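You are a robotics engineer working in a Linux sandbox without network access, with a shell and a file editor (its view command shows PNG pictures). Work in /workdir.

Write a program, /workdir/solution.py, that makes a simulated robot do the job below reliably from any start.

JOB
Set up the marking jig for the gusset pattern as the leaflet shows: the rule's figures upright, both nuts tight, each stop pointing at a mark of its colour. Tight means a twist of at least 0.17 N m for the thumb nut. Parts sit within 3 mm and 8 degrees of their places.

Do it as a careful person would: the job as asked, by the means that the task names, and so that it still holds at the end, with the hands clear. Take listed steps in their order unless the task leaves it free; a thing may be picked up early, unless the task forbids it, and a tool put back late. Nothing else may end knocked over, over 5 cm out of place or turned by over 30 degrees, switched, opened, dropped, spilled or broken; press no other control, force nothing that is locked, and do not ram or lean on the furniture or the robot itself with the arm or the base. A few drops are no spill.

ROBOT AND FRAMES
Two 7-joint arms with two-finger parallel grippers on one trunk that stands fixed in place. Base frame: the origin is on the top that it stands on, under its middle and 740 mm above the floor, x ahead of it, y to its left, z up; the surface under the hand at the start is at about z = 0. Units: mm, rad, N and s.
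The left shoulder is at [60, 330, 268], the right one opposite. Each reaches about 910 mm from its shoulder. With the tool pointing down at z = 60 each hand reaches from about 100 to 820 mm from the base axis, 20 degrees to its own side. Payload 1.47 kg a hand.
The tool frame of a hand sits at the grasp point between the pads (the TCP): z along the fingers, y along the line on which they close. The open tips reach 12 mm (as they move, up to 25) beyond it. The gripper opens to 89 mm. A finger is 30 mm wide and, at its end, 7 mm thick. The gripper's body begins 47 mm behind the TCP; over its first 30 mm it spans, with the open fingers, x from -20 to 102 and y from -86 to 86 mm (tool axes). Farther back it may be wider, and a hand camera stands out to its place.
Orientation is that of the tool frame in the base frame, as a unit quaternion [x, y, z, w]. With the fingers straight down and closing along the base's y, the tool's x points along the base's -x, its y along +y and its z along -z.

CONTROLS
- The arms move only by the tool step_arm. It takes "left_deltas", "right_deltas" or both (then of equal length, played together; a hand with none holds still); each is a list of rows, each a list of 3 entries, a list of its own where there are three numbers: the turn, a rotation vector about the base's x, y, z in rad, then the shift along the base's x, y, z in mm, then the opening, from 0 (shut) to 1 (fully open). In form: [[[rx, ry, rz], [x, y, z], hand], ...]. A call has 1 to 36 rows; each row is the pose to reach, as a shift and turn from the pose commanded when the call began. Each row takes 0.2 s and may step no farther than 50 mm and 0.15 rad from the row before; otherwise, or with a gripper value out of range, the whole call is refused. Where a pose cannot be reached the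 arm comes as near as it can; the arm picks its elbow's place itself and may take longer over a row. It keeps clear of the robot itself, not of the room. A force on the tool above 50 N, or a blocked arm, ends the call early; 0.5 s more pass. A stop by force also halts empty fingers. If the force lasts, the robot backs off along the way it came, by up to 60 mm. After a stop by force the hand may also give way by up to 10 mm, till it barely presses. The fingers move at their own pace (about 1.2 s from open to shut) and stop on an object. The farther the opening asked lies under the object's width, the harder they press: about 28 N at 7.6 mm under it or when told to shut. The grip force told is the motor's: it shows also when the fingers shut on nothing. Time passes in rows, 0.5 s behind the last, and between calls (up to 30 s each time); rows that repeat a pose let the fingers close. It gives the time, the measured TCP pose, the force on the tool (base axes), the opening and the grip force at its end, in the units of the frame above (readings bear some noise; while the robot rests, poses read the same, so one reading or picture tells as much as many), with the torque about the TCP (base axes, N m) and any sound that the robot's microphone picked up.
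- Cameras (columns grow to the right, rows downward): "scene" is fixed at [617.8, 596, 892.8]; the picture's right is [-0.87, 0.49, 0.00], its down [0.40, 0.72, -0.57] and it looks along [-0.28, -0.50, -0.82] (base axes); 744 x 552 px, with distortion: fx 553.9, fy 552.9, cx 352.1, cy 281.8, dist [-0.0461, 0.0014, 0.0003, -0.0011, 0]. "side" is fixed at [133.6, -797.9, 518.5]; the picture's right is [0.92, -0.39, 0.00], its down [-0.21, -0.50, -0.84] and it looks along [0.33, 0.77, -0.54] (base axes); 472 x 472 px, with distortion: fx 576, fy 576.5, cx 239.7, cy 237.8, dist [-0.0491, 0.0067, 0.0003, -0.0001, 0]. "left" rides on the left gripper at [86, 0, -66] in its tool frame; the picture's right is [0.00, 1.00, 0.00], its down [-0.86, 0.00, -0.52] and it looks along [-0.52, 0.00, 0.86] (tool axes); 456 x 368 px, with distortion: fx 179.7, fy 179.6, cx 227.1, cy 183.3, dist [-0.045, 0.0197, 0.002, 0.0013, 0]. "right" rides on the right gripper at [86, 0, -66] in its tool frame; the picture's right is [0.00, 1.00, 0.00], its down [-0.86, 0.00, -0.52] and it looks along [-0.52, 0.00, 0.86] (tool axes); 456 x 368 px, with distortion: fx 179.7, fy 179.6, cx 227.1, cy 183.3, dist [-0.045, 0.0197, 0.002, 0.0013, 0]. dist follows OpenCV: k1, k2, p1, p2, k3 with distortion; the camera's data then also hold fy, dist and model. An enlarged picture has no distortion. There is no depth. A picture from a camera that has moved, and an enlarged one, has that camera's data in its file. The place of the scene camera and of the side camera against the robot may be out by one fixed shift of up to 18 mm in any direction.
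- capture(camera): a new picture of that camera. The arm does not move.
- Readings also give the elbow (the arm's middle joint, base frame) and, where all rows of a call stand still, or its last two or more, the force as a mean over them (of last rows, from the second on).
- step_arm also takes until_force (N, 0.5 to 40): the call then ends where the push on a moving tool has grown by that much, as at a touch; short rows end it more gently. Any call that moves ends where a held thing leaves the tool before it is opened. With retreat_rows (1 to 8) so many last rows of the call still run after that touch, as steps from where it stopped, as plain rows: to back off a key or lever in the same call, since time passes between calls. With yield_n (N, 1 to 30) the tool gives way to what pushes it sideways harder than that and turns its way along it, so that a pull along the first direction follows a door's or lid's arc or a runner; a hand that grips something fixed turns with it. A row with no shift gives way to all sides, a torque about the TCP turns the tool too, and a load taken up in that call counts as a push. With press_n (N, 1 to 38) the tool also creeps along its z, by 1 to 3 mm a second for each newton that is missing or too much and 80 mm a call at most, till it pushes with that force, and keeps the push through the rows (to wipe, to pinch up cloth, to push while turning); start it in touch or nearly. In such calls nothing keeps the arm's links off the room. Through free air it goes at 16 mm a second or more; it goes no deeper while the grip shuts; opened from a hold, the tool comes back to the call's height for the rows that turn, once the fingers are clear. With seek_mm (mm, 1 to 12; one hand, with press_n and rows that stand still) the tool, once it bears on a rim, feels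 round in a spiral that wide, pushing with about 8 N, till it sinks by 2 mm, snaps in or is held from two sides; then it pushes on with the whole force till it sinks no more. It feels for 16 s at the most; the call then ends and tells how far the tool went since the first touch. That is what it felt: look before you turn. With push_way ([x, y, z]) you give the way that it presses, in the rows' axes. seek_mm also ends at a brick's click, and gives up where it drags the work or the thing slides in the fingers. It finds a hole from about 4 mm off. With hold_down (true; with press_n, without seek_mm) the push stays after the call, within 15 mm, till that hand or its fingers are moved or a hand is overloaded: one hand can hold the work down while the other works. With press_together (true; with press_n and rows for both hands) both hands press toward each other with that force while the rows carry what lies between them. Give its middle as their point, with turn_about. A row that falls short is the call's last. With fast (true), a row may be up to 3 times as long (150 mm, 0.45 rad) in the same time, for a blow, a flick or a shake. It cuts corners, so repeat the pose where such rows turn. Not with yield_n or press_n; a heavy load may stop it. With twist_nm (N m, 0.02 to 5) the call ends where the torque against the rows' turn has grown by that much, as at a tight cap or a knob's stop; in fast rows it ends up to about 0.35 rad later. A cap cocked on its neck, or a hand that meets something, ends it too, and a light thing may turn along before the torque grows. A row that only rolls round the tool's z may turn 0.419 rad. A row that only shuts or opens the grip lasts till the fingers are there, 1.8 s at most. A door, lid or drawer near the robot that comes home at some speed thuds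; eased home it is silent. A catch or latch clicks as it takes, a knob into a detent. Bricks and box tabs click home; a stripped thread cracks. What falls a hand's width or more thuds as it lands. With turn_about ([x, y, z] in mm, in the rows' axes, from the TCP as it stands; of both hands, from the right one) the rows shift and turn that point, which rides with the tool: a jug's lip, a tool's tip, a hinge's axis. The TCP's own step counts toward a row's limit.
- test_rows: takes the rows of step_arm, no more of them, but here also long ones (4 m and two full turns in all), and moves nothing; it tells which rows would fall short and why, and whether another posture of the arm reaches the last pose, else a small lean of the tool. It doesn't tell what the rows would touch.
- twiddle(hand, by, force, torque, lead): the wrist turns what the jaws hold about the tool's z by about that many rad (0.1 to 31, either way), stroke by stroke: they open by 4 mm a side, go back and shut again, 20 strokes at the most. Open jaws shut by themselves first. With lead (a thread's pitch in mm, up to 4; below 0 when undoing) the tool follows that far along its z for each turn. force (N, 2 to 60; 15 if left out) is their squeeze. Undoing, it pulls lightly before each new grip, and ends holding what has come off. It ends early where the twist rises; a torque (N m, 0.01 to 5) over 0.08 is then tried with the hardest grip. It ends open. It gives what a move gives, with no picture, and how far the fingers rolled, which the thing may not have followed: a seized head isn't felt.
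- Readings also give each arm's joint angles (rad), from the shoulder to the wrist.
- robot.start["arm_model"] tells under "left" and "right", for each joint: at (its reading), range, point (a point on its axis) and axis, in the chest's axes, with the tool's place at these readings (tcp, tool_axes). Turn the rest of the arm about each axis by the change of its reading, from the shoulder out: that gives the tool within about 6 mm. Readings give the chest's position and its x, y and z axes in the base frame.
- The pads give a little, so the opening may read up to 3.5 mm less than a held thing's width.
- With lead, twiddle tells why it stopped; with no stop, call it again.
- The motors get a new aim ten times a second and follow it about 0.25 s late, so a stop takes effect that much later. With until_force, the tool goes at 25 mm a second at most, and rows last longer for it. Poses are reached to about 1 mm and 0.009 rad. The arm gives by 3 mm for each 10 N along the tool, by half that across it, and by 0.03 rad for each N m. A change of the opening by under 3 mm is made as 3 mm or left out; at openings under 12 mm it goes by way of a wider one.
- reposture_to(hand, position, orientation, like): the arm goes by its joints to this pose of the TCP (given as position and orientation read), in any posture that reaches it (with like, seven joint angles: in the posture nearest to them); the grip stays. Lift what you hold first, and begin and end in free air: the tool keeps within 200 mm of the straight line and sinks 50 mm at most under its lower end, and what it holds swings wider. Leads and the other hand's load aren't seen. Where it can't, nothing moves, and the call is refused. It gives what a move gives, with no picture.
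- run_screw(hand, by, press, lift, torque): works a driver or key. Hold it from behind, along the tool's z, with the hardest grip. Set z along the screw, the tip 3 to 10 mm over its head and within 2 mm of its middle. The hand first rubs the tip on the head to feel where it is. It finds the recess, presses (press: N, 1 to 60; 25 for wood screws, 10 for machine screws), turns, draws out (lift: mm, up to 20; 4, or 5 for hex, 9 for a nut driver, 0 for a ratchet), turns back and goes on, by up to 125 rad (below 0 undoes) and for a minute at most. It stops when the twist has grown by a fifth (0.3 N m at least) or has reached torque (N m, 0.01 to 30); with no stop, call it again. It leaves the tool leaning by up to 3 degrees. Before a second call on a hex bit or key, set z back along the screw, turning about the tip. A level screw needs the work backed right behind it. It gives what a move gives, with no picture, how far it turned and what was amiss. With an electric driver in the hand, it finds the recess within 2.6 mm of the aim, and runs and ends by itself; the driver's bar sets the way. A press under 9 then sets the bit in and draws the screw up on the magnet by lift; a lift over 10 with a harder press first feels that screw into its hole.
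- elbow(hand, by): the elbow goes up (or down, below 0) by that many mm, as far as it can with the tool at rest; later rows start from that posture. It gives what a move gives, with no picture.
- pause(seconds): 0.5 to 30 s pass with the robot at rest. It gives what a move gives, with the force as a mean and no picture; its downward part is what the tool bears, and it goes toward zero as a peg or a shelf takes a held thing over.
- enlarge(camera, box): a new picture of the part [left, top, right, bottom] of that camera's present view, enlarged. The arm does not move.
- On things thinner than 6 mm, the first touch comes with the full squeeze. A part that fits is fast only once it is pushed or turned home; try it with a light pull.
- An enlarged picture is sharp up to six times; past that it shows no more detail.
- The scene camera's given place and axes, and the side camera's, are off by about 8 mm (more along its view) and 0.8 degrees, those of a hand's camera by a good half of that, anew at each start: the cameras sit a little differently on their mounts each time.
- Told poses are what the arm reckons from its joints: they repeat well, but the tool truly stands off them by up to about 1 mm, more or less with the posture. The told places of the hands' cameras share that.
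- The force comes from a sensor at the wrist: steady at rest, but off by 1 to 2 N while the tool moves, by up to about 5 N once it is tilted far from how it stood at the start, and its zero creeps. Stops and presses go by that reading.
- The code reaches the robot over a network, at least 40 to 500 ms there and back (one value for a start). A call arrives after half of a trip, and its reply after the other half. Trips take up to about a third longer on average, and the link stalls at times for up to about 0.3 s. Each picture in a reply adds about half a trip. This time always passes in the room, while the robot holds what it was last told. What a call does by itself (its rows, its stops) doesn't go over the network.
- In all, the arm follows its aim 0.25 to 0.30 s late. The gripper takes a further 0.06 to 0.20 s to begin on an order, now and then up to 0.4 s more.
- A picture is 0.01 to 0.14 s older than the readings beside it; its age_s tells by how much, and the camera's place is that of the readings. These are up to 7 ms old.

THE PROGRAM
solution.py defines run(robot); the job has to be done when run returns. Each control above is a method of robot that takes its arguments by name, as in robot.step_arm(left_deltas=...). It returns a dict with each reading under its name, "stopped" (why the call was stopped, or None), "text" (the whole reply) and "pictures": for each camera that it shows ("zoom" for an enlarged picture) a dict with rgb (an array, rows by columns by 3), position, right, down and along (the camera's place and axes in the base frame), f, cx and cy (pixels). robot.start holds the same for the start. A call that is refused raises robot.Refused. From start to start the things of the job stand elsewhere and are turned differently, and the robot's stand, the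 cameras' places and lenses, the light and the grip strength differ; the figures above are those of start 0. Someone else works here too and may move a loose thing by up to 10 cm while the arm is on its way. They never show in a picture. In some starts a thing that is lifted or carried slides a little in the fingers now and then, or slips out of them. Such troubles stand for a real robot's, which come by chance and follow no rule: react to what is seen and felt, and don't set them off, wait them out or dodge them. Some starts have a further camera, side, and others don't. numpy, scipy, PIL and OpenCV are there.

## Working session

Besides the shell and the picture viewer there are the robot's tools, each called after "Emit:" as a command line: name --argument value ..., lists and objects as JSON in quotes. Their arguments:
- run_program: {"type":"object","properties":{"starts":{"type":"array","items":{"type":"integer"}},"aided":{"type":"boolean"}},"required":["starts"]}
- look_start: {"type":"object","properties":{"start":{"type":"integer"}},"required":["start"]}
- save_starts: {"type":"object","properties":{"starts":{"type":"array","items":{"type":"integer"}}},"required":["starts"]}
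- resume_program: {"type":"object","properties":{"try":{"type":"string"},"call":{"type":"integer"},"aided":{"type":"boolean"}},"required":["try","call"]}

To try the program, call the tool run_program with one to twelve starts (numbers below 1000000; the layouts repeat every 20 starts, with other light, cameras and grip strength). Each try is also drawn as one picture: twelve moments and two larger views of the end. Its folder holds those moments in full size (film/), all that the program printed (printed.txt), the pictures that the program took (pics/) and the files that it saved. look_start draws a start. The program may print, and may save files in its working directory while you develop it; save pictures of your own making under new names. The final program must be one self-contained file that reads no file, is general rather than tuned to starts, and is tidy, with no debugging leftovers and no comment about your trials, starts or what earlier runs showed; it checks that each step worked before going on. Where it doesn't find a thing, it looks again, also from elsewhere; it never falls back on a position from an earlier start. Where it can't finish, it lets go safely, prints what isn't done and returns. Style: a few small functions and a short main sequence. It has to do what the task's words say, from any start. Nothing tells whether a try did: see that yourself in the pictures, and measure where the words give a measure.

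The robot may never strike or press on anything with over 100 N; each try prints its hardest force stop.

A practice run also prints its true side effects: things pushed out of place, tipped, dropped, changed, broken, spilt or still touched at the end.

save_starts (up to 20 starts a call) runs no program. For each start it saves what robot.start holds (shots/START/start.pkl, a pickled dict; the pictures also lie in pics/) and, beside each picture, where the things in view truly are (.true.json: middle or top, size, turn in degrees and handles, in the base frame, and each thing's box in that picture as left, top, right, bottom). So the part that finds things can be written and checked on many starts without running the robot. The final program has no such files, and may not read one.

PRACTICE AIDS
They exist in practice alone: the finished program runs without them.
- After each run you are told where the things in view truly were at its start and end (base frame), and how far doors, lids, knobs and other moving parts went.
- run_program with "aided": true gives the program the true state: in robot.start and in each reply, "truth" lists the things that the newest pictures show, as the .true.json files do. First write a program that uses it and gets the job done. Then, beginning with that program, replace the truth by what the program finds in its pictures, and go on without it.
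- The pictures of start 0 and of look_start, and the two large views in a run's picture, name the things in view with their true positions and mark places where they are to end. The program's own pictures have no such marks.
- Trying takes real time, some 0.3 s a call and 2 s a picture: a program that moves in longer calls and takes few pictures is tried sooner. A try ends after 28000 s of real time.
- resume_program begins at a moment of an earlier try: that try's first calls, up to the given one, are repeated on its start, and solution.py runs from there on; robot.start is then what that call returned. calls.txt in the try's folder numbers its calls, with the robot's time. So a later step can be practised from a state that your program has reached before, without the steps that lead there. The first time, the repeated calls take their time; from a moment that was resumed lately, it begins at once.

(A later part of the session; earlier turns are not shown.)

```bash
cd /workdir; cat src/d_search.py src/d_fit.py
```

```text
# ---------------------------------------------------------------- finding things by their colours

CELL = 2.0
PLAN = np.dstack(np.meshgrid(np.arange(84, 760, CELL), np.arange(-860, 860, CELL), 20.0, indexing="ij"))
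SURE = 0.62


def grey_of(views):
    """What the jig's grey looks like to this camera, told from the bench top, the bluest large surface."""
    bench = PLAN[40:220:3, 200:660:3].reshape(-1, 3)
    seen = np.vstack([sample(v.smooth, v.project(bench)[None])[0][v.holds(v.project(bench))] for v in views])
    blueness = seen[:, 2] / (seen[:, 0] + 1)
    return np.median(seen[blueness > np.percentile(blueness, 70)], 0) / TABLE_GREY


def covered_by(view, things):
    mask = view.silhouette(hand_shape(round(view.opening), wrist=False).solids[:6], view.tool)
    for thing in things:
        mask |= view.silhouette(thing.shape.solids, thing.pose)
    return mask


def from_above(views, images, masked, unseen):
    """What the views' images show at each cell of the plan, taken from the view that sees the cell most steeply."""
    values, best = np.full(PLAN.shape[:2], unseen), np.full(PLAN.shape[:2], np.inf)
    for view, image in zip(views, images):
        blind = cv2.dilate(covered_by(view, masked), np.ones((5, 5), 'u1'))
        pixels = view.project(PLAN)
        slant = norm(PLAN[..., :2] - view.eye[:2], axis=2) / view.eye[2]
        better = view.holds(pixels) & (slant < best)
        column, row = pixels[better].round().astype(int).T
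        better[better] = clear = blind[row, column] == 0
        values[better], best[better] = image[row[clear], column[clear]], slant[better]
    return values


def plan_of(views, masked=()):
    """The names of the colours on the bench."""
    return np.append(NAMES, "")[from_above(views, [view.shades for view in views], masked, len(NAMES))]


def find_table(plan):
    """Which cells of the plan lie on the bench top, which is 1.2 m wide."""
    share = np.convolve((plan == "table").mean(0), np.ones(round(1200 / CELL)), "same")
    return abs(PLAN[..., 1] - PLAN[0, share.argmax(), 1]) < 585


def find_rectangle(share, half_x, half_y):
    """The flat pose of the rectangle that covers most of the share and has least of it just outside."""
    share = cv2.resize(share.astype('f4'), None, fx=0.5, fy=0.5, interpolation=cv2.INTER_AREA)
    middle = round((np.hypot(half_x, half_y) + 20) / (2 * CELL))
    found = []
    for yaw in np.radians(np.arange(0, 180, 2.5)):
        inner, outer = np.zeros((2, 2 * middle + 1, 2 * middle + 1), 'f4')
        for mask, margin in ((inner, 0), (outer, 14)):
            corners = apply(flat(0, 0, 0, yaw), rectangle(0, 0, 0, half_x + margin, half_y + margin))
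            fill(mask, corners[:, 1::-1] / (2 * CELL) + middle)
        score = cv2.filter2D(share, -1, inner / inner.sum() - 0.6 * (outer - inner) / (outer - inner).sum(),
                             borderType=cv2.BORDER_CONSTANT)
        found.append((score.max(), *PLAN[::2, ::2].reshape(-1, 3)[score.argmax(), :2], yaw))
    _, x, y, yaw = max(found)
    return flat(x + CELL / 2, y + CELL / 2, 0, yaw)


def find_strip(kind, views, others, region):
    """The rough pose of the pattern or the rule in a region of the plan. The rule is brighter than the pale jig."""
    share = region & (plan_of(views, [o for o in others if o.kind or o.shape is LEAFLET]) == kind.colours[0])
    for jig in (other for other in others if other.shape is JIG and kind is RULE):
        light = from_above(views, [(view.smooth / view.grey).mean(2) for view in views], (), 0.0)
        on_jig = share & (jig.distance(PLAN) < 8)
        share &= ~on_jig | (light > 1.08 * np.median(np.append(light[on_jig], 0)))
    return lifted(find_rectangle(share, *kind.shape.corners.max(0)[:2]), 15)


def find_leaflet(views):
    """The pose at which the foot of the leaflet's face is pale and the bench before and beside it is not."""
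    maps = [cv2.blur(view.coloured("pale"), (3, 3)) - 0.5 for view in views]

    def paleness(poses, inset):
        front = [(inset, y, 5 + max(inset, 0) * 1.7) for y in np.linspace(-200, 200, 12)]
        points = np.array(front + [(x, y, 5 + x * 1.7) for x in (4, 8, 12, 16) for y in (inset - 210, 210 - inset)])
        pixels = [view.project(points @ poses[:, :3, :3].swapaxes(1, 2) + poses[:, None, :3, 3]) for view in views]
        seen = np.array([view.holds(p) for view, p in zip(views, pixels)])
        return ((np.array(list(map(sample, maps, pixels))) * seen).sum(0) / np.maximum(seen.sum(0), 1)).mean(1)

    def best(around, xs, ys, yaws, insets):
        poses = np.array([around @ flat(x, y, 0, np.radians(yaw)) for x, y, yaw in itertools.product(xs, ys, yaws)])
        return poses[sum(paleness(poses, inset) - paleness(poses, -inset) for inset in insets).argmax()]
    rough = best(np.eye(4), range(420, 700, 7), range(-400, 400, 8), range(-6, 7, 2), (7,))
    return best(rough, range(-8, 9, 2), range(-10, 11, 2), np.arange(-2, 2.1, 0.5), (2, 5))


def find_blobs(share, radius, count):
    """The middles of up to so many patches on the plan, the thickest first."""
    share = cv2.morphologyEx(share.astype('u1'), cv2.MORPH_CLOSE, cv2.getStructuringElement(cv2.MORPH_ELLIPSE, (5, 5)))
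    depth = cv2.distanceTransform(share, cv2.DIST_L2, 5) * CELL
    places = []
    while len(places) < count and depth.max() > 3.5:
        near = norm(PLAN - PLAN.reshape(-1, 3)[depth.argmax()], axis=2) < max(radius, depth.max() + 14)
        places.append(np.average(PLAN[near], 0, depth[near] ** 2))
        depth[near] = 0
    return places


def match(kind, T, views, others=()):
    """How well the pictures bear out a pose, from 0 to 1: by the edges, and by the colour on each side of them."""
    inside, outside = [[(0, 1)]], [[(0, 1)]]
    same_colour = [other for other in others if (other.kind.colours[0] if other.kind else "pale") == kind.colours[0]]
    for view in views:
        points, weights, pixels, normals = outline(kind.shape, T, view, others)
        if len(points):
            step = normals * max(2, 1.3 * view.f / norm(apply(T, points).mean(0) - view.eye))
            probes = np.vstack([pixels + step, pixels - step])[None]
            within = sample(view.silhouette(kind.shape.solids, T), probes)[0] > 0
            alike = covered_by(view, same_colour)
            own, trim = (sample(view.coloured(*names), probes)[0] for names in (kind.colours[:1], kind.colours[1:]))
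            inside.append(np.c_[own + 0.7 * trim, np.tile(weights, 2)][within])
            outside.append(np.c_[own * (sample(alike, probes)[0] == 0), np.tile(weights, 2)][~within])
    right, wrong = (np.average(shares[:, 0], weights=shares[:, 1]) for shares in map(np.vstack, (inside, outside)))
    return np.sqrt(right * (1 - wrong) * edge_match(kind.shape, T, views, others))


def evidence(kind, T, views, others):
    """What speaks for a pose: edges that show add to it and others take off; the rim needs the kind's colours."""
    total = 0
    for view in views:
        points, _, pixels, normals = outline(kind.shape, T, view, others)
        if len(points):
            scale = view.f / norm(apply(T, points).mean(0) - view.eye)
            step = normals * max(2, 0.7 * scale)
            probes = np.array([pixels + step, pixels - step])
            inner = sample(view.silhouette(kind.shape.solids, T), probes).min(0)
            own = np.maximum(inner, sample(view.coloured(*kind.colours), probes).max(0))
            total += (own * nearest_edges(view, pixels, normals, max(1.5, 0.6 * scale))[1] - 0.2).sum()
    return total


def better_twin(kind, T, views, others, margin):
    """A pose that looks much like this one but is borne out better by more than the margin; else None."""
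    rivals = [T @ twin for twin in kind.twins if not sunk(kind.shape, T @ twin, others)]
    scores = [evidence(kind, T, views, others) + margin] + [evidence(kind, R, views, others) for R in rivals]
    return [None, *rivals][np.argmax(scores)]


def marks_seen(colours, points, views):
    """For each point, the share of the views that show one of the colours there."""
    pixels = [view.project(points) for view in views]
    seen = sum(sample(view.coloured(*colours), p[None])[0] * view.holds(p) for view, p in zip(views, pixels))
    return seen / np.maximum(sum(view.holds(p) for view, p in zip(views, pixels)), 1)


def standing_on(up):
    """The shortest turn that brings this direction to the vertical."""
    return pose(turn=Rotation.align_vectors([Z], [up])[0].as_rotvec())


def bearing(kind, T):
    """The part's axes as far as its likeness lets them be told."""
    x = T[:3, 0]
    return np.r_[T[:3, 2], x if kind.likeness == 1 else np.outer(x, x).ravel() * 0.7 * (kind.likeness == 2)]


@functools.cache
def attitudes(kind):
    """Rotations that cover all distinct ways in which the kind can lie."""
    ups = [unit(np.array(u)) for u in itertools.product((-1, 0, 1), repeat=3) if any(u)]
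    slants = itertools.product((-1, 1), (-0.41, 0.41), (0,))
    ups += [unit(np.array(u)) for slant in slants for u in itertools.permutations(slant)]
    if kind.likeness > 2:
        ups = [(np.sin(a), 0, np.cos(a)) for a in np.radians(np.arange(0, 181, 15))]
    found = {}
    for up, yaw in itertools.product(ups, np.radians(np.arange(0, 360, 15))):
        R = flat(0, 0, 0, yaw) @ standing_on(up)
        found.setdefault(tuple((bearing(kind, R).round(3) + 0.0).ravel()), R)
    return list(found.values())


def guesses(kind, place, views, others, count=100):
    """The poses near the place whose silhouettes best cover what else has the kind's colour."""
    shape = kind.shape
    cell = min(shape.radius / 15, 2.2)
    half, wander = int(shape.radius / cell) + 2, max(20, 0.8 * shape.radius)
    across, heights = np.arange(-wander, wander, 1.7 * cell), np.arange(4, 30 + wander, 1.7 * cell)
    centres = np.array(list(itertools.product(place[0] + across, place[1] + across, heights)))
    sides = []
    for view in views:
        ray = unit(place - view.eye)
        axes = frame(place, unit(np.cross(ray, X)), ray)[:3, :2].T
        spots = ((centres - place) @ axes.T / cell).round().astype(int)
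        span = abs(spots).max()
        steps = cell * np.arange(-span - half, span + half + 1)
        pixels = view.project(place + np.dstack(np.meshgrid(steps, steps)) @ axes)
        signed = view.coloured(*kind.colours[:1]) + view.coloured(*kind.colours) - 1
        signed[covered_by(view, [o for o in others if o.kind]) > 0] = -0.2
        sides.append((axes, sample(signed, pixels) * view.holds(pixels), (spots + span) @ (1, 2 * span + 1)))
    scored = []
    for R in attitudes(kind):
        total = np.where(centres[:, 2] + ((shape.corners - shape.centre) @ R[2, :3]).min() < -2, -np.inf, 0)
        for axes, signed, spots in sides:
            mask = np.zeros((2 * half + 1, 2 * half + 1), 'f4')
            for solid in shape.solids:
                fill(mask, (solid.corners - shape.centre) @ R[:3, :3].T @ axes.T / cell + half)
            total = total + cv2.matchTemplate(signed, mask, cv2.TM_CCORR).ravel()[spots]
        scored.append((total.max(), pose(centres[total.argmax()]) @ R @ pose(-shape.centre)))
    best = []
    for _, T in sorted(scored, key=first, reverse=True):
        if len(best) < count and all(norm(bearing(kind, T) - bearing(kind, B)) > 0.3 for B in best):
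            best.append(T)
    return best


def sunk(shape, T, others):
    """Whether a part at this pose would reach into the bench, or have its middle under the face of a board."""
    middle = apply(T, shape.centre) + 3 * Z
    under = any(o.shape.solids[0].distance(apply(inv(o.pose), middle)) < 0 for o in others if not o.kind)
    return under or apply(T, shape.corners)[:, 2].min() < -4


def best_fit(kind, starts, views, others, spread=(3, 3, 3, 12, 12, 12), axes=np.eye(4), least=6):
    """The match and the pose of the best fit from these starts; a good one ends the trying after the least number."""
    best = 0, starts[0]
    for rank, T in enumerate(starts):
        T = fit(kind.shape, T, views, spread, others, (3,) * (rank % 2), (2.5, 1.5, 1, 1, 0.7), axes)
        merit = 0 if sunk(kind.shape, T, others) else match(kind, T, views, others)
        if kind.marks and len(views) > 2:
            merit *= 0.7 + min(0.3, 0.7 * marks_seen(kind.colours[1:], apply(T, kind.marks), views).mean())
        best = max(best, (merit, T), key=first)
        if (best[0] > 0.82 and rank + 1 >= least) or (best[0] < 0.5 and rank >= 30):
            break
    return best


def refit(kind, T, views, others, spread, axes=np.eye(4)):
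    """The match and the pose of a part that is expected within about the spread of this pose."""
    steps = [np.zeros(6)] * 2 + [sign * step for step in np.diag(spread) if norm(step) > 1.9 for sign in (1, -1)]
    return best_fit(kind, [nudged(kind.shape, T, step, axes) for step in steps], views, others, spread, axes, least=2)


def around(shape, T):
    """Poses a little tilted from this one and slid along its z: a slim part fits only from a close start."""
    steps = itertools.product([0], [0], range(-24, 25, 6), (0, -5, 5), (0, -5, 5), [0])
    return [nudged(shape, T, np.array(step), T) for step in steps]


def locate(kind, place, views, others, hint=None):
    """The match and the pose of what looks most like a part of this kind near the place."""
    if kind in (RULE, PATTERN):
        best = 0, hint
        for rough in (hint, find_strip(kind, views, others, norm(PLAN - place, axis=2) < 280)):
            starts = [flat(*rough[:2, 3], z, yaw_of(rough) + turn) @ flat(x, 0)
                      for z, x, turn in itertools.product((21, 4), (0, -14, 14), (0, np.pi))]
            starts = [fit(kind.shape, T, views, (8, 8, 6, 3, 3, 3), others, (16, 8), (3,)) for T in starts]
            best = max(best, best_fit(kind, starts, views, others, (2, 2, 2, 2, 1, 1), rough, least=2), key=first)
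    else:
        starts = guesses(kind, place, views, others)
        best = best_fit(kind, [hint] * (hint is not None) + starts, views, others)
        for T in starts[:2] if kind is PENCIL and best[0] > 0.4 else []:
            best = max(best, best_fit(kind, around(kind.shape, T), views, others, least=81), key=first)
        for _ in range(2):
            if 0.4 < best[0] < 0.85:
                best = max(best, refit(kind, best[1], views, others, (3, 3, 3, 9, 9, 9)), key=first)
        twin = better_twin(kind, best[1], views, others, 0)
        if twin is not None:
            best = refit(kind, twin, views, others, (1, 1, 1, 3, 3, 3))
    merit, T = best
    up = T[:3, :3] @ unit(T[2, :3] * (abs(T[2, :3]) > 0.14))
    level = nudged(kind.shape, T, np.r_[0, 0, 0, np.degrees(np.cross(up, Z))])
    levelled = refit(kind, level, views, others, (1.5, 1.5, 1.5, 0.1, 0.1, 1.5))
    return levelled if levelled[0] > merit - 0.025 else best


# ---------------------------------------------------------------- fitting shapes to pictures

def hidden(view, points, others):
    """Which points the hand or the other things keep from the camera; those that sink in a little still show."""
    covered, hand = np.zeros(len(points), bool), hand_shape(round(view.opening), wrist=False)
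    for shape, T in [(hand, view.tool)] + [(o.shape, lifted(o.pose, -2)) for o in others]:
        back = inv(T)
        covered |= shape.hides(apply(back, view.eye), apply(back, points))
    return covered


def outline(shape, T, view, others):
    """The edge samples that show in the view: points, weights (near ones count more), pixels and normals."""
    seen, rim = shape.visible(apply(inv(T), view.eye))
    points = apply(T, shape.points[seen])
    pixels = view.project(points)
    keep = np.flatnonzero(view.holds(pixels, 3))
    keep = keep[~hidden(view, points[keep], others)]
    tangents = unit(view.project(points + 0.1 * shape.tangents[seen] @ T[:3, :3].T) - pixels)
    nearness = norm(points[keep] - view.eye, axis=1) ** -2
    weights = np.where(rim, 1, 0.6)[keep] * nearness * len(keep) / (nearness.sum() + 1e-12)
    return shape.points[seen][keep], weights, pixels[keep], tangents[keep, ::-1] * (1, -1)


def sample(image, pixels):
    return cv2.remap(image, pixels.astype('f4'), None, cv2.INTER_LINEAR, borderMode=cv2.BORDER_REPLICATE)


def nearest_edges(view, pixels, normals, reach):
    """How far along its normal each pixel finds an edge, and how clear that edge is (0 to 1)."""
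    steps = np.arange(-np.ceil(reach) - 1, np.ceil(reach) + 1.1, 0.5)
    grid = pixels[:, None] + steps[:, None] * normals[:, None]
    profile = np.mean([sample(view.smooth, grid + k * normals[:, None, ::-1] * (1, -1)) for k in (-1.5, 0, 1.5)], 0)
    slope = norm(profile[:, 2:] - profile[:, :-2], axis=2) / (profile.mean((1, 2))[:, None] + 20)
    before, here, after, steps = slope[:, :-2], slope[:, 1:-1], slope[:, 2:], steps[2:-2]
    merit = ((here >= after) & (here > before)) * np.clip(here / 0.08 - 0.15, 0, 1) * np.exp(-(steps / reach) ** 2)
    best = np.arange(len(pixels)), merit.argmax(1)
    return steps[best[1]] + ((before - after) / (before - 2 * here + after - 1e-9))[best] / 4, merit[best]


def best_slide(view, pixels, normals, reach):
    """The shift in the picture, up to the reach, that lays the outline on the most edges."""
    image = cv2.GaussianBlur(np.log(view.smooth + 20), (0, 0), max(1, reach / 16))
    steps = np.linspace(-reach, reach, 25)
    shifts = np.array(list(itertools.product(steps, steps)))
    every = len(pixels) // 300 + 1
    grid, step = pixels[::every] + shifts[:, None], normals[::every] * max(1, reach / 16)
    slope = norm(sample(image, grid + step) - sample(image, grid - step), axis=2)
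    return shifts[(np.tanh(slope / 0.25).mean(1) - 0.04 * (norm(shifts, axis=1) / reach) ** 2).argmax()]


def adjust(shape, views, model, spread, reaches, others=(), slides=()):
    """Parameters, expected within their spread of zero, for which the shape's edges meet the pictures' edges.

    model(parameters) gives the shape's pose and the cameras' mount. In the first rounds the outline slides as a
    whole, by up to the slides (mm); the reaches (mm) then narrow the search for each edge.
    """
    spread = np.asarray(spread, float)
    x = np.zeros(len(spread))
    for slide, reach in [(slide, reaches[0]) for slide in slides] + [(0, reach) for reach in reaches]:
        T, mount = model(x * spread)
        varied = [model((x + 0.01 * step) * spread) for step in np.eye(len(x))]
        rows = []
        for view in views:
            view.mount = view.mount if mount is None else mount
            points, weights, pixels, normals = outline(shape, T, view, others)
            if len(points) < 8:
                continue
            scale = view.f / norm(apply(T, points) - view.eye, axis=1)
            shift = best_slide(view, pixels, normals, slide * scale.mean()) if slide else np.zeros(2)
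            offsets, merits = nearest_edges(view, pixels + shift, normals, max(reach * scale.mean(), 1.5))
            moved = [view.pixels(apply(inv(view.camera if m is None else view.tool @ m) @ P, points))
                     for P, m in varied]
            slopes = np.einsum('knj,nj->nk', np.array(moved) - pixels, normals) / 0.01
            rows.append(np.c_[slopes / scale[:, None], (offsets + normals @ shift) / scale,
                              weights * merits * 100 / max(len(points), 40)])
        if not rows:
            break
        J, misses, weights = np.vstack(rows)[:, :-2], *np.vstack(rows)[:, -2:].T
        step = np.zeros(len(x))
        for width in (slide + reach) * np.array((1, 1 / 2, 1 / 3, 1 / 3)):
            weighed = J.T * weights / (1 + ((misses - J @ step) / width) ** 2)
            step = np.linalg.solve(weighed @ J + np.eye(len(x)), weighed @ misses - x)
        x = x + step
    return model(x * spread)


def nudged(shape, T, step, axes=np.eye(4)):
    """The pose shifted (mm) and turned about the shape's middle (degrees) along the axes."""
    turn = pose(turn=axes[:3, :3] @ np.radians(step[3:]))
    return shifted(turn @ shifted(T, -apply(T, shape.centre)), apply(T, shape.centre) + axes[:3, :3] @ step[:3])


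def fit(shape, T, views, spread, others=(), slides=(), reaches=(2.5, 1.5, 1, 0.7, 0.7), axes=np.eye(4)):
    """Refine a pose. The spread is what is expected of shifts (mm) and turns (degrees) along the axes."""
    return adjust(shape, views, lambda step: (nudged(shape, T, step, axes), None), spread, reaches, others, slides)[0]


def calibrate(jig, views):
    """The jig's pose and the camera's mount from views of the jig that one hand took from several sides."""
    def model(x):
        return jig @ flat(*x[:2], 0, np.radians(x[2])), MOUNT @ pose(x[3:6], np.radians(x[6:]))
    return adjust(JIG, views, model, (8, 8, 2, 6, 6, 6, 0.5, 0.5, 0.5), (3, 2, 1.5, 1, 0.7, 0.7), slides=(16, 12, 8))


def edge_match(shape, T, views, others=()):
    """The share of the shape's visible edges that the pictures show."""
    merits, weights = [np.zeros(1)], [np.ones(1)]
    for view in views:
        points, weight, pixels, normals = outline(shape, T, view, others)
        if len(points):
            reach = max(1.5, 0.8 * view.f / norm(apply(T, points).mean(0) - view.eye))
            merits.append(nearest_edges(view, pixels, normals, reach)[1])
            weights.append(weight)
    return np.average(np.concatenate(merits), weights=np.concatenate(weights))
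```

```bash
cd /workdir; cat src/f_bench.py; cat /tmp/h140.py /tmp/off.py
```

```text
# ---------------------------------------------------------------- the bench, and moving about it

class Bench:
    """The two arms and what is known of the things before them."""

    def __init__(self, robot):
        self.arms = [Arm(robot, "left"), Arm(robot, "right")]
        self.wall = Thing(WALL, flat(600, 0))
        self.room = [Thing(TABLE, np.eye(4)), Thing(TRUNK, np.eye(4)), self.wall]
        self.jig = self.leaflet = self.top = None
        self.trays, self.parts = [], []
        self.hints, self.setbacks = {}, []

    def things(self, but=None):
        return [t for t in (*self.room, self.jig, self.leaflet, *self.trays, *self.parts) if t not in (None, but)]

    def near(self, point, reach, but=None):
        """The things that may hide some of what lies within the reach of a point."""
        return [t for t in self.things(but)[len(self.room):] if norm(t.centre - point) < t.shape.radius + reach + 60]

    def beside(self, part):
        return self.near(part.centre, part.shape.radius, part)

    def room_at(self, points, but=None):
        """How far each point is from the nearest thing on the bench."""
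        return np.min([thing.distance(points) for thing in self.things(but)[1:]], 0)

    def loose(self, kind):
        return [part for part in self.parts if part.kind is kind and part.place is None]

    def missing(self):
        return [kind for kind in KINDS for _ in range(kind.count - sum(part.kind is kind for part in self.parts))]

    def forget(self, part):
        self.parts = [other for other in self.parts if other is not part]
        self.hints[part.kind] = part.pose

    def set_leaflet(self, T):
        self.leaflet, self.wall.pose = Thing(LEAFLET, T), flat(T[0, 3], 0)

    def move_jig(self, T):
        self.jig.pose = T
        for part in self.parts:
            if part.place is not None:
                part.pose = T @ part.place

    def nearest_arm(self, point):
        return min(self.arms, key=lambda arm: arm.distance_to(point))

    def handiest_arm(self, point):
        return min(self.arms, key=lambda arm: abs(arm.distance_to(point) - 430))


def routes(bench, arm, A, B, twist, part=None, hold=None):
    """Ways from A up, across and down to B that keep the hand and its part clear, the lowest first."""
    space = Space(bench.things(part))
    hand = hand_shape(round(max(arm.asked, 0 if part else arm.opening) / 4) * 4 + 2)

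    def room(T):
        least = space.clearance(hand, T, space.clearance(WRIST, arm.wrist(T), 14))
        return space.clearance(part.shape, T @ hold, least) if part else least

    def needed(T):
        return min(13, *(had - 1 + norm((T - end)[:2, 3]) / 10 + gap(T, end)[1] / 8 for end, had in ends))

    def stretch(T):
        return arm.distance_to(apply(T, (0, 0, -250)))
    ends, tightest = [(T, room(T)) for T in (A, B)], min(222, stretch(A) - 10, stretch(B) - 10)
    outward = unit(((A + B)[:3, 3] / 2 - arm.chain.shoulder) * (1, 1, 0) + 60 * X)
    detours = [None, (arm.chain.shoulder + 360 * outward)[:2], *((350, y * arm.outward) for y in (230, 60, 450))]
    for height, detour in itertools.product((0, 110, 150, 200, 260, 330), detours):
        up, over = (lifted(T, max(0, height - T[2, 3])) for T in (A, B))
        middle = between(up, over, twist, 0.5)
        if detour is not None:
            middle = frame((*detour, middle[2, 3]), unit(np.cross(-Z, middle[:3, 0])), -Z)
        across = rows_between(up, middle, 48, twist / 2) + rows_between(middle, over, 48, twist / 2)
        rows = rows_between(A, up, 30) + [up] + across + [over] + rows_between(over, B, 25)
        if min(map(stretch, rows)) > tightest and all(room(T) > needed(T) for T in rows):
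            yield rows


def way_to(bench, arm, goal, then=()):
    """Rows that bring the hand to the goal so that it can go on through the further poses; None if there are none."""
    twist = arm.chain.twist_to(arm.reading("joint angles"), goal)
    for roll, count in ((twist, 4), (other_way_round(twist), 2 * (abs(twist) > 1))):
        for rows in itertools.islice(routes(bench, arm, arm.pose, goal, roll, arm.part, arm.hold), count):
            if arm.can_play([*rows, *then]):
                return rows
    return None


def go(bench, arm, goal):
    rows = way_to(bench, arm, goal)
    if not rows:
        arm.raise_elbow()
        rows = way_to(bench, arm, goal)
    if not rows:
        raise Trouble(f"the {arm.side} hand has no free way")
    arm.play(rows)
    distance, angle = gap(arm.pose, goal)
    if distance > NEAR or angle > 2:
        raise Trouble(f"the {arm.side} hand was stopped on its way")


def go_to_any(bench, arm, goals):
    """Bring the open hand to the first goal that it can get to, if need be by way of its home posture."""
    arm.asked = OPEN
    for _ in range(2):
        for goal in goals:
            with contextlib.suppress(Trouble):
                return go(bench, arm, goal)
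        arm.go_home()
    raise Trouble(f"the {arm.side} hand has no free way")


def park(bench, arm):
    """Take the hand to its side of the bench and lean the upper arm away from the middle."""
    if not arm.parked:
        go_to_any(bench, arm, [pointing_down(290, 600 * arm.outward, 280, np.radians(230) * arm.outward)])
        arm.reposture(arm.pose, [0.3, -0.85, -0.85, 2.25, -0.65, 1.5, 0.6])
        arm.parked = True


def make_way(bench, arm):
    for other in bench.arms:
        if other is not arm:
            park(bench, other)
    if arm.parked:
        arm.raise_elbow()


def travel(bench, arm, goal):
    make_way(bench, arm)
    go(bench, arm, goal)


def look_from(bench, arm, point, distance, turn):
    """Bring the camera to about this distance from the point: beyond it, or so many degrees around it."""
    away = point - arm.chain.shoulder
    T = pointing_down(0, 0, 0, np.arctan2(away[1], away[0]) + np.pi + np.radians(turn))
    T[:3, 3] = point - T[:3, :3] @ (MOUNT[:3, 3] + distance * unit(np.array([-0.45, 0, 1])))
    T[2, 3] = max(T[2, 3], 160)
    space, hand = Space(bench.things()), hand_shape(OPEN)
    goals = [shifted(T, pull * (arm.home - T[:3, 3])) for pull in (0, 0.15, 0.3, 0.5, 0.75, 1)]
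    goals = [T for T in goals if strain(arm, T, space) < 1.5 and space.clearance(hand, T, 25) > 24]
    make_way(bench, arm)
    go_to_any(bench, arm, [*goals, pointing_down(*arm.home, np.pi)])


def strain(arm, tool, space):
    """How awkward a pose is for the arm: 0 if easy, infinite if out of reach."""
    q = arm.chain.solve(tool)
    if q is None or space.clearance(WRIST, arm.wrist(tool), 8) < 8:
        return np.inf
    over = (1 - q[3], q[3] - 2.7, q[3] - 2.95, abs(q[4]) - 1, 0.35 - q[5], abs(q[6]) - 1.6, abs(q[6]) - 2.5)
    blind = TRUNK.hides(apply(tool, MOUNT[:3, 3]), apply(tool, rectangle(0, 0, 25, 20, 20))).any()
    return np.maximum(0, over) @ (2.5, 3, 15, 0.4, 2, 0.4, 4) + 3 * blind


# ---------------------------------------------------------------- taking stock

TRAY_COLOURS = ("wood", "cream", "gold", "brown", "red")
OVERLOOKS = ((330, 330, 0), (420, 250, 180), (380, 400, 90), (380, 150, -90))


def overview(bench, attempt):
    """For each arm, pictures of its side of the bench from high up; each attempt looks from elsewhere."""
    views = {}
    for arm in sorted(bench.arms, key=lambda arm: arm.parked):
        make_way(bench, arm)
        overlooks = np.roll(OVERLOOKS, -attempt, 0) * (1, arm.outward, arm.outward)
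        go_to_any(bench, arm, [pointing_down(x, y, 380, np.radians(yaw)) for x, y, yaw in overlooks])
        views[arm] = arm.tiles()
        if arm.grey is None:
            arm.grey = grey_of(views[arm])
        for view in views[arm]:
            view.grey = arm.grey
    return views


def set_camera(bench, arm, far_views, attempt):
    """Find how the camera sits on the hand, and with it the jig's exact pose. True if the pictures then agree."""
    close_views = []
    for x, distance, turn in ((-110, 230, -135), (110, 300, -45), (-110, 300, 45), (110, 230, 135)):
        point = apply(bench.jig.pose, (x, 0, 20))
        look_from(bench, arm, point, distance + 30 * attempt, turn)
        close_views.append(arm.zoom(point, 125))
    views, found = close_views + far_views, []
    for turn in (0, np.pi):
        T, mount = calibrate(bench.jig.pose @ flat(0, 0, 0, turn), views)
        found.append((edge_match(JIG, T, close_views), T, mount))
    merit, bench.jig.pose, arm.mount = max(found, key=first)
    for view in views:
        view.mount = arm.mount
    return merit > 0.55


def follow_jig(bench, views):
    """Correct the jig's pose from views that should show it about where it was."""
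    T = fit(JIG, bench.jig.pose, views, (5, 5, 0.7, 0.1, 0.1, 1.5), bench.parts, (8, 4))
    if edge_match(JIG, T, views, bench.parts) < 0.48:
        raise JigMoved("the jig is not where it was")
    bench.move_jig(T)


def find_board(shape, share, views, *known):
    """The pose of the jig or a tray: where the plan shows its colours, or a known pose if that fits better."""
    rough = find_rectangle(share, *shape.corners.max(0)[:2] - 4)
    poses = [fit(shape, T, views, (6, 6, 0.3, 0.1, 0.1, 2), slides=(10, 6))
             for T in (*known, rough, rough @ flat(0, 0, 0, np.pi))]
    return max(poses, key=lambda T: edge_match(shape, T, views))


def survey(bench, attempt):
    """Find the jig, the leaflet and the trays, and set both cameras; returns views of the whole bench."""
    tiles = overview(bench, attempt)
    views = sum(tiles.values(), [])
    plan = plan_of(views)
    bench.top = find_table(plan) & (TRUNK.distance(PLAN) > 8)
    bench.set_leaflet(find_leaflet(views))
    bench.jig = Thing(JIG, find_rectangle((plan == "pale") * bench.top, 190, 72))
    if not all(set_camera(bench, arm, tiles[arm], attempt) for arm in reversed(tiles)):
        raise Trouble("the jig was not found")
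    bench.set_leaflet(find_leaflet(views))
    wooden = np.isin(plan_of(views), TRAY_COLOURS) * bench.top
    leftward = PLAN[..., 1] > bench.jig.pose[1, 3]
    bench.trays = [Thing(shape, find_board(shape, wooden * side, tiles[arm]))
                   for shape, side, arm in zip((LEFT_TRAY, RIGHT_TRAY), (leftward, ~leftward), bench.arms)]
    return views


def resurvey(bench, attempt):
    """Find the jig and the trays near where they were; returns views of the whole bench."""
    views = sum(overview(bench, attempt).values(), [])
    plan = plan_of(views, [bench.leaflet])
    for board, colours in zip((bench.jig, *bench.trays), (("pale", "cream"), TRAY_COLOURS, TRAY_COLOURS)):
        nearby = norm(PLAN - board.centre, axis=2) < board.shape.radius + 100
        board.pose = find_board(board.shape, np.isin(plan, colours) * nearby * bench.top, views, board.pose)
    bench.move_jig(bench.jig.pose)
    return views


def take_stock(bench, attempt):
    """See anew where everything is; the rule, the pattern and the pencil are first looked for on their racks."""
    views = resurvey(bench, attempt) if bench.trays else survey(bench, attempt)
    bench.parts = [part for part in bench.parts if part.place is not None]
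    racks = {RULE: (0, -19, 21), PATTERN: (0, 59, 21), PENCIL: (-110, -79, 7)}
    for kind in set(bench.missing()) & set(racks):
        bench.hints.setdefault(kind, bench.trays[0].pose @ pose(racks[kind]))
    search(bench, views)


def likely_places(bench, views, spare):
    """Where the plan shows the colours of missing parts that no known thing explains: kinds, point and rough pose."""
    wanted = [kind for kind in bench.missing() if kind not in bench.hints]
    known = [part for part in bench.parts if part.place is None or not part.kind.bite]  # parts may lie on fitted strips
    plan = plan_of(views, [bench.leaflet, *known] + [Thing(kind.shape, T) for kind, T in bench.hints.items()])
    places = []
    for colour in dict.fromkeys(kind.colours[0] for kind in wanted):
        kinds = [kind for kind in wanted if kind.colours[0] == colour]
        if kinds[0] in (RULE, PATTERN):
            T = find_strip(kinds[0], views, bench.things(), bench.top)
            places.append((kinds, T[:3, 3], T))
        else:
            radius = min(kind.shape.radius for kind in kinds)
            points = find_blobs((plan == colour) & bench.top, radius, len(kinds) + spare)
            places += [(list(dict.fromkeys(kinds)), point, None) for point in points]
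    return places


def identify(bench, kinds, point, hint, views):
    """Add the missing part that these views show near the point, if they show one."""
    best, found = SURE, None
    for kind in kinds:
        if kind in bench.missing() and best < 0.85:
            merit, T = locate(kind, point, views, bench.near(point, kind.shape.radius), hint)
            part = Thing(kind.shape, T, kind)
            if merit > best and not any(map(part.sinks_into, bench.parts)):
                best, found = merit, part
    if found:
        bench.parts.append(found)


def inspect(bench, places, attempt):
    """Look at the places from three sides, group by group, and add the parts that lie there."""
    while places:
        arm = min((bench.nearest_arm(point) for _, point, _ in places), key=lambda arm: arm.parked)
        points = np.array([point for _, point, _ in places])
        own = np.array([bench.nearest_arm(point) is arm for point in points])
        chosen = own & (norm(points - np.median(points[own], 0), axis=1) < 260)
        chosen[own.argmax()] |= not chosen.any()
        group, places = list(itertools.compress(places, chosen)), list(itertools.compress(places, ~chosen))
        middle = (points[chosen].min(0) + points[chosen].max(0)) / 2
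        radii = [1.2 * max(kind.shape.radius for kind in kinds) + 18 for kinds, _, _ in group]
        shots = []
        for turn in np.array((-120, 0, 120)) + (0, 20, -20)[attempt % 3]:
            look_from(bench, arm, middle, 250 if len(group) == 1 and radii[0] < 100 else 320, turn)
            shots.append([arm.zoom(point, radius) for point, radius in zip([middle, *points[chosen]], [220, *radii])])
        wide_views, *close_views = map(list, zip(*shots))
        for board in (bench.jig, *bench.trays):
            if norm(board.centre - middle) < 120:
                board.pose = fit(board.shape, board.pose, wide_views, (2, 2, 0.3, 0.1, 0.1, 0.7), bench.parts, (4,))
        bench.move_jig(bench.jig.pose)
        for place, views in zip(group, close_views):
            identify(bench, *place, views)


def search(bench, views=None):
    """Look for the parts that aren't accounted for: where they are expected, and then all over the bench."""
    for attempt in range(5):
        places = [([kind], apply(T, kind.shape.centre), T) for kind, T in bench.hints.items()]
        if views:
            places += likely_places(bench, views, attempt)
        bench.hints = {}
        inspect(bench, places, attempt)
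        if not bench.missing():
            return
        views = sum(overview(bench, attempt).values(), []) if attempt < 4 else None


exec(open('/tmp/off.py').read())
import pickle
C=pickle.load(open('/tmp/cal036.pkl','rb')); n=140
def W(k,side,opening=88.8): return view('036',n,k,C[n,side][1],C[n,side][2],opening)
places=[(RULE,flat(0,23,20)),(NUT,flat(-168,23,23)),(NUT,flat(168,23,23)),(FENCE,flat(-165,-40,20)),(PATTERN,flat(0,-23,20))]
places+=[(k,flat(SLOTS[s-1],52,20)) for k,ss in zip(STOPS,((1,4,7),(2,9),(6,11))) for s in ss]
def parts(J): return [Thing(k.shape,J@p,k,p) for k,p in places]
PAL=dict(table=(70,90,130),pale=(200,200,200),cream=(255,245,190),wood=(170,130,90),dark=(30,30,30),brown=(100,50,20),red=(255,0,0),gold=(255,200,0),blue=(0,0,255),green=(0,200,0))
def classes(v): return np.array([PAL[n] for n in NAMES],'u1')[v.shades]
SQ=flat(38,-20.2,22)
import sys,time,glob,json
from PIL import Image
exec("".join(open(f).read() for f in sorted(glob.glob('/workdir/src/[a-h]*.py'))))
def view(run,n,k,mount=MOUNT,grey=None,opening=88.8):
    b=f'/workdir/runs/{run}_start{n}/pics/{k:03d}_zoom'
    p=json.load(open(b+'.json')); p['rgb']=np.array(Image.open(b+'.png').convert('RGB'))
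    return View(p,told_camera(p)@inv(MOUNT),mount,opening,grey)
def P(T): return f"{T[:3, 3].round(1)} yaw{np.degrees(yaw_of(T)):.1f} up{np.degrees(np.arccos(T[2, 2].clip(-1, 1))):.0f}"
def draw(v,shape,T,others=()):
    im=v.rgb.copy(); pts,w,px,nr=outline(shape,T,v,others)
    for p in px: cv2.circle(im,tuple(int(round(c)) for c in p),1,(255,0,255),-1)
    return im
def sheet(ims,cols=4,scale=0.7,out='/tmp/m.png'):
    h,w=ims[0].shape[:2]; rows=-(-len(ims)//cols); M=np.zeros((rows*h,cols*w,3),'u1')
    for k,im in enumerate(ims): M[k//cols*h:k//cols*h+h,k%cols*w:k%cols*w+w]=cv2.resize(im,(w,h))
    Image.fromarray(cv2.resize(M,None,fx=scale,fy=scale,interpolation=cv2.INTER_AREA)).save(out)
```

```bash
cd /workdir; cat src/b_shapes.py src/c_view.py
```

```text
# ---------------------------------------------------------------- the things of the job

SLOTS = 25.4 * np.arange(-5, 6)


def block(x, y, half_x, half_y, bottom, top):
    return box((x - half_x, x + half_x), (y - half_y, y + half_y), (bottom, top))


def peg(y=0):
    return Solid(np.vstack([rectangle(0, y, 1, 4, 6), rectangle(0, y, -9.8, 4, 6), rectangle(0, y, -12, 2.5, 4.5)]))


def tray():
    return ([block(0, 0, 159.5, 109.5, 0, 7)] + [block(0, y, 159.5, 2, 0, 11) for y in (-107.5, 107.5)]
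            + [block(x, 0, 2, 109.5, 0, 11) for x in (-157.5, 157.5)])


def line(a, b):
    return np.array([a, b], float)


def flips(middle, *quarters):
    """Turns about a point, each given in quarter turns about x, y and z."""
    return [pose(middle) @ pose(turn=np.multiply(q, np.pi / 2)) @ inv(pose(middle)) for q in quarters]


def fingertip(opening):
    """How far the fingertips reach beyond the TCP."""
    return np.sqrt(55 ** 2 - (opening / 2 - 8.94) ** 2) - 29.64


@functools.cache
def hand_shape(opening, shut_to=None, wrist=True):
    """The hand in its tool frame, fingers first; they include the way that they go in shutting to a width."""
    half, inner = opening / 2, (shut_to or opening) / 2
    tip = max(fingertip(opening), fingertip(2 * inner))
    solids = []
    for s in (-1, 1):
        knuckle = ((half + 3, tip - 40), (half + 18, tip - 42), (min(half + 50, 88), tip - 66), (50, -75), (10, -47))
        solids += [box((-15.3, 15.3), (s * inner, s * (half + 7)), (tip - 40, tip)),
                   box((-8.5, 8.5), (s * (half + 1), s * (half + 13.5)), (tip - 45, tip - 8)),
                   Solid([(x, s * y, z) for x in (-14, 14) for y, z in knuckle])]
    solids.append(Solid(np.vstack([rectangle(0, 0, -47, 25, 52), rectangle(0, 0, -150, 38, 52)])))
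    if wrist:
        camera = ((92, -61), (107, -84), (86, -104), (30, -128), (66, -78))
        solids += [Solid([(x, y, z) for y in (-16, 16) for x, z in camera]), block(-43, 0, 14, 18, -120, -80),
                   turned(((50, -140), (50, -270)), n=12)]
    return Shape(solids, spacing=4)


WRIST = Shape([turned(((30, -180), (70, -215), (82, -250), (60, -295)), 42, 0, 12)], spacing=20)
JIG = Shape([block(0, 0, 190, 72, 0, 20), turned(((9, 20), (9, 32)), 172, -45)]
            + [turned(((3, 20), (3, 34), (2, 35)), x, 23, 12) for x in (-168, 168)]
            + [turned(((2.5, 20), (2.5, 26), (1.35, 28)), x, y, 12) for x, y in ((-142, -23), (142, -35))],
            [rectangle(x, 52, 20, 4.3, 6.3) for x in SLOTS]
            + [rectangle(-165, y, 20, 4.4, 6.4) for y in (-25, -55)] + [circle(172, -45, 32, 5.5)], spacing=3)
LEFT_TRAY = Shape(tray() + [block(-110, -79, 14, 14, 7, 31), block(-20, -79, 29.7, 12.8, 7, 21)]
                  + [block(x, y, 4.8, 20, 7, 21) for x in (-100, 100) for y in (-19, 59)]
                  + [turned(((r, 7), (r, top)), x, -79, 8) for x in (70, 130) for r, top in ((7, 13), (2.6, 23))],
                  [rectangle(x, -79, 21, 6.4, 4.4) for x in (-35, -5)], spacing=3)
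RIGHT_TRAY = Shape(tray() + [block(37.5, 25, 14.7, 62.5, 7, 21), block(113.7, 0, 14.7, 87.5, 7, 21)],
                   [rectangle(x, y, 21, 6.4, 4.4) for x in (37.5, 113.7) for y in (-75, -25, 25, 75)][1:], spacing=3)
LEAFLET = Shape([Solid([(x, y, z) for y in (-210, 210) for x, z in ((0, 0), (0, 5), (154, 270), (300, 0))])], spacing=5)
TABLE = Shape([box((-200, 1000), (-900, 900), (-100, 0))])
WALL = Shape([box((205, 300), (-1500, 1500), (0, 1500))])  # from the leaflet's foot
TRUNK = Shape([turned(((55, 0), (55, 85)), n=12), block(-10, 0, 90, 26, 75, 113),
               turned(((25, 100), (25, 700)), -15, 0, 8)]
              + [turned(((r, 0), (r, top)), 60, y, 12) for y in (-330, 330) for r, top in ((67, 15), (52, 330))],
              spacing=20)


@dataclass(eq=False)
class Kind:
    """A kind of loose part. Its frame has z up and its origin on the face that it sits on in the jig."""
    name: str
    count: int
    shape: Shape
    colours: tuple         # its own, then those of its trim
    waists: list = ()      # boxes that can be gripped: middle, half sizes, the axis to shut along, and a cost
    likeness: int = 1      # how many turns about z leave it the same
    rests: list = ()       # for putting it aside: directions that may point up, each with how far it may then drop
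    entry: float = 0.0     # how far above its seat it meets the jig's studs, pins or slots
    slack: tuple = (0, 0)  # how far short a finger's touch may stop the hand in taking and in fitting it
    release: float = -1.5  # down to what height over its seat it is lowered, unless something touches first
    lean: float = 62.0     # how many degrees the hand may lean in fitting it
    bite: float = 0.0      # how far under a flat strip the fingertips reach to hold it by its edges
    squeeze: float = 8.0   # how far under its width the fingers are told to shut
    leeway: float = 2.3    # how far off its place it may be seen to sit
    marks: tuple = ()      # points where the trim's colours tell its ends apart
    twins: list = ()       # turns that leave its body where it is and move only what stands out from it

    def turns(self):
        return [flat(0, 0, 0, 2 * np.pi * k / self.likeness) for k in range(self.likeness)]


RULE = Kind(
    "rule", 1,
    Shape([block(0, 0, 180, 15, 0, 3)],
          [circle(x, 0, 3, 3.6) for x in (-168, 168)] + [line((x, -14, 3), (x, 14, 3)) for x in (-160, -152.4)]
          + [line((x, y, 3), (x, y + 5, 3)) for x in SLOTS for y in (-10, 9.5)]),
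    colours=("pale", "red"), marks=[(-156.2, y, 3) for y in (-8, 0, 8)],
    entry=15, slack=(2, 8), release=8, lean=45, bite=6.5, squeeze=2.5, leeway=5)
PATTERN = Kind(
    "pattern", 1,
    Shape([block(0, 0, 152.4, 29, 0, 2)],
          [circle(-142, 0, 2, 3.1), circle(142, -12, 2, 3.1), line((0, -27, 2), (0, 18, 2))]
          + [circle(x, -4, 2, 23.2, 48) for x in (-85, 108)]),
    colours=("cream", "red", "gold", "blue"), marks=[(x, 25.5, 2) for x in SLOTS],
    entry=8, slack=(2, 8), lean=45, bite=3.7, squeeze=2.5, leeway=4)
NUT = Kind(
    "nut", 2,
    Shape([turned(((11.3, 3.8), (12, 4.5), (12, 13.2), (11.3, 13.9))), turned(((7.3, 0), (7.3, 5)))],
          [circle(0, 0, 13.9, 3.5)], downward=[circle(0, 0, 0, 3.5)]),
    colours=("gold", "cream", "pale"), likeness=24, twins=flips((0, 0, 8.85), 2 * X),
    waists=[((0, 0, 8.9), (3, 12, 4.4), 1, 0), ((0, 0, 6.95), (5, 5, 6.95), 2, 1)],
    rests=[(up, 5.5) for up in (Z, X, -X)], entry=6, lean=1, leeway=4.8)
FENCE = Kind(
    "fence", 1, Shape([block(0, 0, 10.75, 27.75, 0.2, 17.9), peg(-15), peg(15)]),
    colours=("dark", "pale"), likeness=2, twins=flips((0, 0, 9.05), Y, 2 * Y, -Y),
    waists=[((0, 0, 9), (10.75, 16, 8.8), 0, 0), ((0, 0, 9), (10.75, 27.75, 8.8), 1, 0.3),
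            ((7.6, 0, 9), (3.1, 16, 8.85), 2, 1)],
    rests=[(Z, 0), (X, 4), (-X, 4), (-Z, 0)], entry=12)
STOP = Shape([block(0, 0, 7.8, 9.75, 0.3, 19.8), peg(),
              Solid([(x, y, z) for z in (4.8, 9) for x, y in ((-5.9, -9.6), (5.9, -9.6), (0, -18.8))])])
STOPS = [Kind(
    f"{name} stop", count, STOP,
    colours=(colour,), twins=flips((0, 0, 10.05), X, 2 * X, -X, 2 * Y, 2 * Z, 2 * unit(Y + Z), 2 * unit(Y - Z)),
    waists=[((0, 0, 10), (7.8, 9.75, 9.75), 0, 0), ((0, 0, 14.7), (7.8, 9.75, 5.1), 1, 0),
            ((0, 0, 3.9), (3, 4.5, 15.9), 2, 1), ((0, -4.5, 6.9), (0.5, 14.25, 0.5), 1, 2)],
    rests=[(Z, 0), (X, 4), (-X, 4), (-Y, 4), (-Z, 0)], entry=12)
    for name, colour, count in (("red", "red", 3), ("yellow", "gold", 2), ("blue", "blue", 2))]
SQUARE = Kind(
    "try square", 1,
    Shape([box((-33.5, 37.9), (12.1, 25.3), (0.5, 18.7)), box((-38, 38), (10.6, 27), (0, 1)),
           box((-38, -21.6), (-27.3, 12), (0, 1))], [circle(x, 18.6, 18.7, 2.7, 12) for x in (-20, 24)]),
    colours=("brown", "table", "dark", "gold"), twins=flips((2.2, 18.7, 0), 2 * Z),
    waists=[((0, 18.7, 11), (14, 6.6, 7.7), 1, 0), ((2.2, 18.7, 11), (35.7, 6.6, 7.7), 0, 1.5)], rests=[(Z, 0)])
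WEIGHT = Kind(
    "weight", 2,
    Shape([turned(((20.6, 0), (20.6, 14.3), (7, 15.3))), turned(((6.8, 14), (6.8, 26))),
           turned(((9.6, 25), (9.6, 35.3), (8.6, 36.3)))]),
    colours=("gold", "cream", "pale"), likeness=24,
    waists=[((0, 0, 30), (3, 9.6, 5.5), 1, 0), ((0, 0, 8), (4, 20.6, 6.3), 1, 0.3)], rests=[(Z, 0)])
PENCIL = Kind(
    "pencil", 1, Shape([turned(((3.9, 0), (3.9, 90), (0.3, 108)), n=12)]),
    colours=("green", "wood", "dark"), marks=[(0, 0, z) for z in (94, 96, 98)],
    likeness=24, twins=flips((0, 0, 45), 2 * X),
    waists=[((0, 0, 70), (3, 3.7, 14), 1, 0)], rests=[(X, 3), (-X, 3)], entry=26, lean=85, leeway=16)
KINDS = [RULE, PATTERN, PENCIL, FENCE, SQUARE, WEIGHT, *STOPS, NUT]


@dataclass(eq=False)
class Thing:
    """Something on the bench. A part has a kind, and a place in the jig's frame once it is fitted."""
    shape: Shape
    pose: np.ndarray
    kind: Kind = None
    place: np.ndarray = None
    moves: int = 0

    @property
    def centre(self):
        return apply(self.pose, self.shape.centre)

    def distance(self, points):
        return self.shape.distance(apply(inv(self.pose), points))

    def sinks_into(self, other):
        return Space([other]).clearance(self.shape, self.pose, 0) < -4.5


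# ---------------------------------------------------------------- pictures

MOUNT = frame((86.3, 0, -67), unit(np.array([-0.8561, 0, -0.5168])), unit(np.array([-0.5168, 0, 0.8561])))


# Materials in light and shade, against the jig's grey: log(red / green), log(blue / green), log(brightness).
COLOURS = {
    "table": [(-0.09, 0.11, -0.35), (-0.11, 0.13, -0.8), (-0.22, 0.21, -0.4), (-0.2, 0.18, -1.1)],
    "pale": [(0, 0, 0.1), (0, 0, -0.25), (0.04, 0, 0.25), (0.08, -0.05, 0.3), (0.06, -0.03, -0.1)],
    "cream": [(0.1, -0.2, 0.25), (0.11, -0.2, -0.05)],
    "wood": [(0.24, -0.3, -0.25), (0.28, -0.36, -0.8), (0.32, -0.44, -1.2), (0.2, -0.26, 0.1), (0.14, -0.17, -0.5)],
    "dark": [(0.06, 0.01, -0.6), (0.03, 0.02, -1.3), (0.12, -0.08, -1.3)],
    "brown": [(0.39, -0.18, -0.3), (0.41, -0.29, -1.0), (0.49, -0.39, -1.35)],
    "red": [(0.8, -0.05, -0.3), (1.15, -0.15, -0.9), (0.85, -0.3, -0.9)],
    "gold": [(0.27, -0.72, -0.2), (0.29, -1.1, -0.2), (0.42, -1.0, -0.9), (0.13, -0.45, 0.4), (0.3, -0.68, -0.9)],
    "blue": [(-0.3, 0.41, -0.2), (-0.5, 0.52, -0.9), (-0.18, 0.36, -0.85), (-0.02, 0.25, -0.8)],
    "green": [(-0.65, -0.57, -1.0), (-0.25, -0.52, -0.8)],
}
NAMES = np.array([name for name, shades in COLOURS.items() for _ in shades])
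SHADES = np.array([shade for shades in COLOURS.values() for shade in shades], 'f4') * np.float32((1, 1, 0.22))
TABLE_GREY = (0.60, 0.67, 0.76)


def told_camera(picture):
    T = pose(picture["position"])
    T[:3, :3] = Rotation.from_matrix(np.c_[picture["right"], picture["down"], picture["along"]]).as_matrix()
    return T


def fill(mask, pixels):
    cv2.fillConvexPoly(mask, cv2.convexHull((pixels.clip(-9000, 9000) * 16).astype('i4')), 1, shift=4)


class View:
    """An undistorted picture of a hand's camera, with the pose and opening of that hand."""

    def __init__(self, picture, tool, mount, opening, grey):
        self.rgb = np.ascontiguousarray(picture["rgb"])
        self.f, self.centre = picture["f"], np.array([picture["cx"], picture["cy"]])
        self.tool, self.mount, self.opening, self.grey = tool, mount, opening, grey
        self.size = np.array(self.rgb.shape[1::-1])

    def smooth(self):
        return cv2.GaussianBlur(self.rgb.astype('f4'), (0, 0), 0.8)

    def shades(self):
        """For each pixel, the nearest of the known shades."""
        light = np.log(self.smooth / np.float32(self.grey) + 0.04)
        tint = np.dstack([light[..., 0] - light[..., 1], light[..., 2] - light[..., 1], 0.22 * light.mean(2)])
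        return (2 * tint @ SHADES.T - (SHADES ** 2).sum(1)).argmax(2).astype('u1')

    def coloured(self, *names):
        return np.isin(NAMES, names).astype('f4')[self.shades]

    def silhouette(self, solids, T):
        mask = np.zeros(self.size[::-1], 'u1')
        for solid in solids:
            fill(mask, self.project(apply(T, solid.corners)))
        return mask

    @property
    def camera(self):
        return self.tool @ self.mount

    @property
    def eye(self):
        return self.camera[:3, 3]

    def pixels(self, local):
        """Pixels of points given in the camera's frame."""
        return self.centre + self.f * local[..., :2] / np.maximum(local[..., 2:], 1.0)

    def project(self, points):
        return self.pixels(apply(inv(self.camera), points))

    def holds(self, pixels, margin=2):
        return ((pixels >= margin) & (pixels < self.size - 1 - margin)).all(-1)
```

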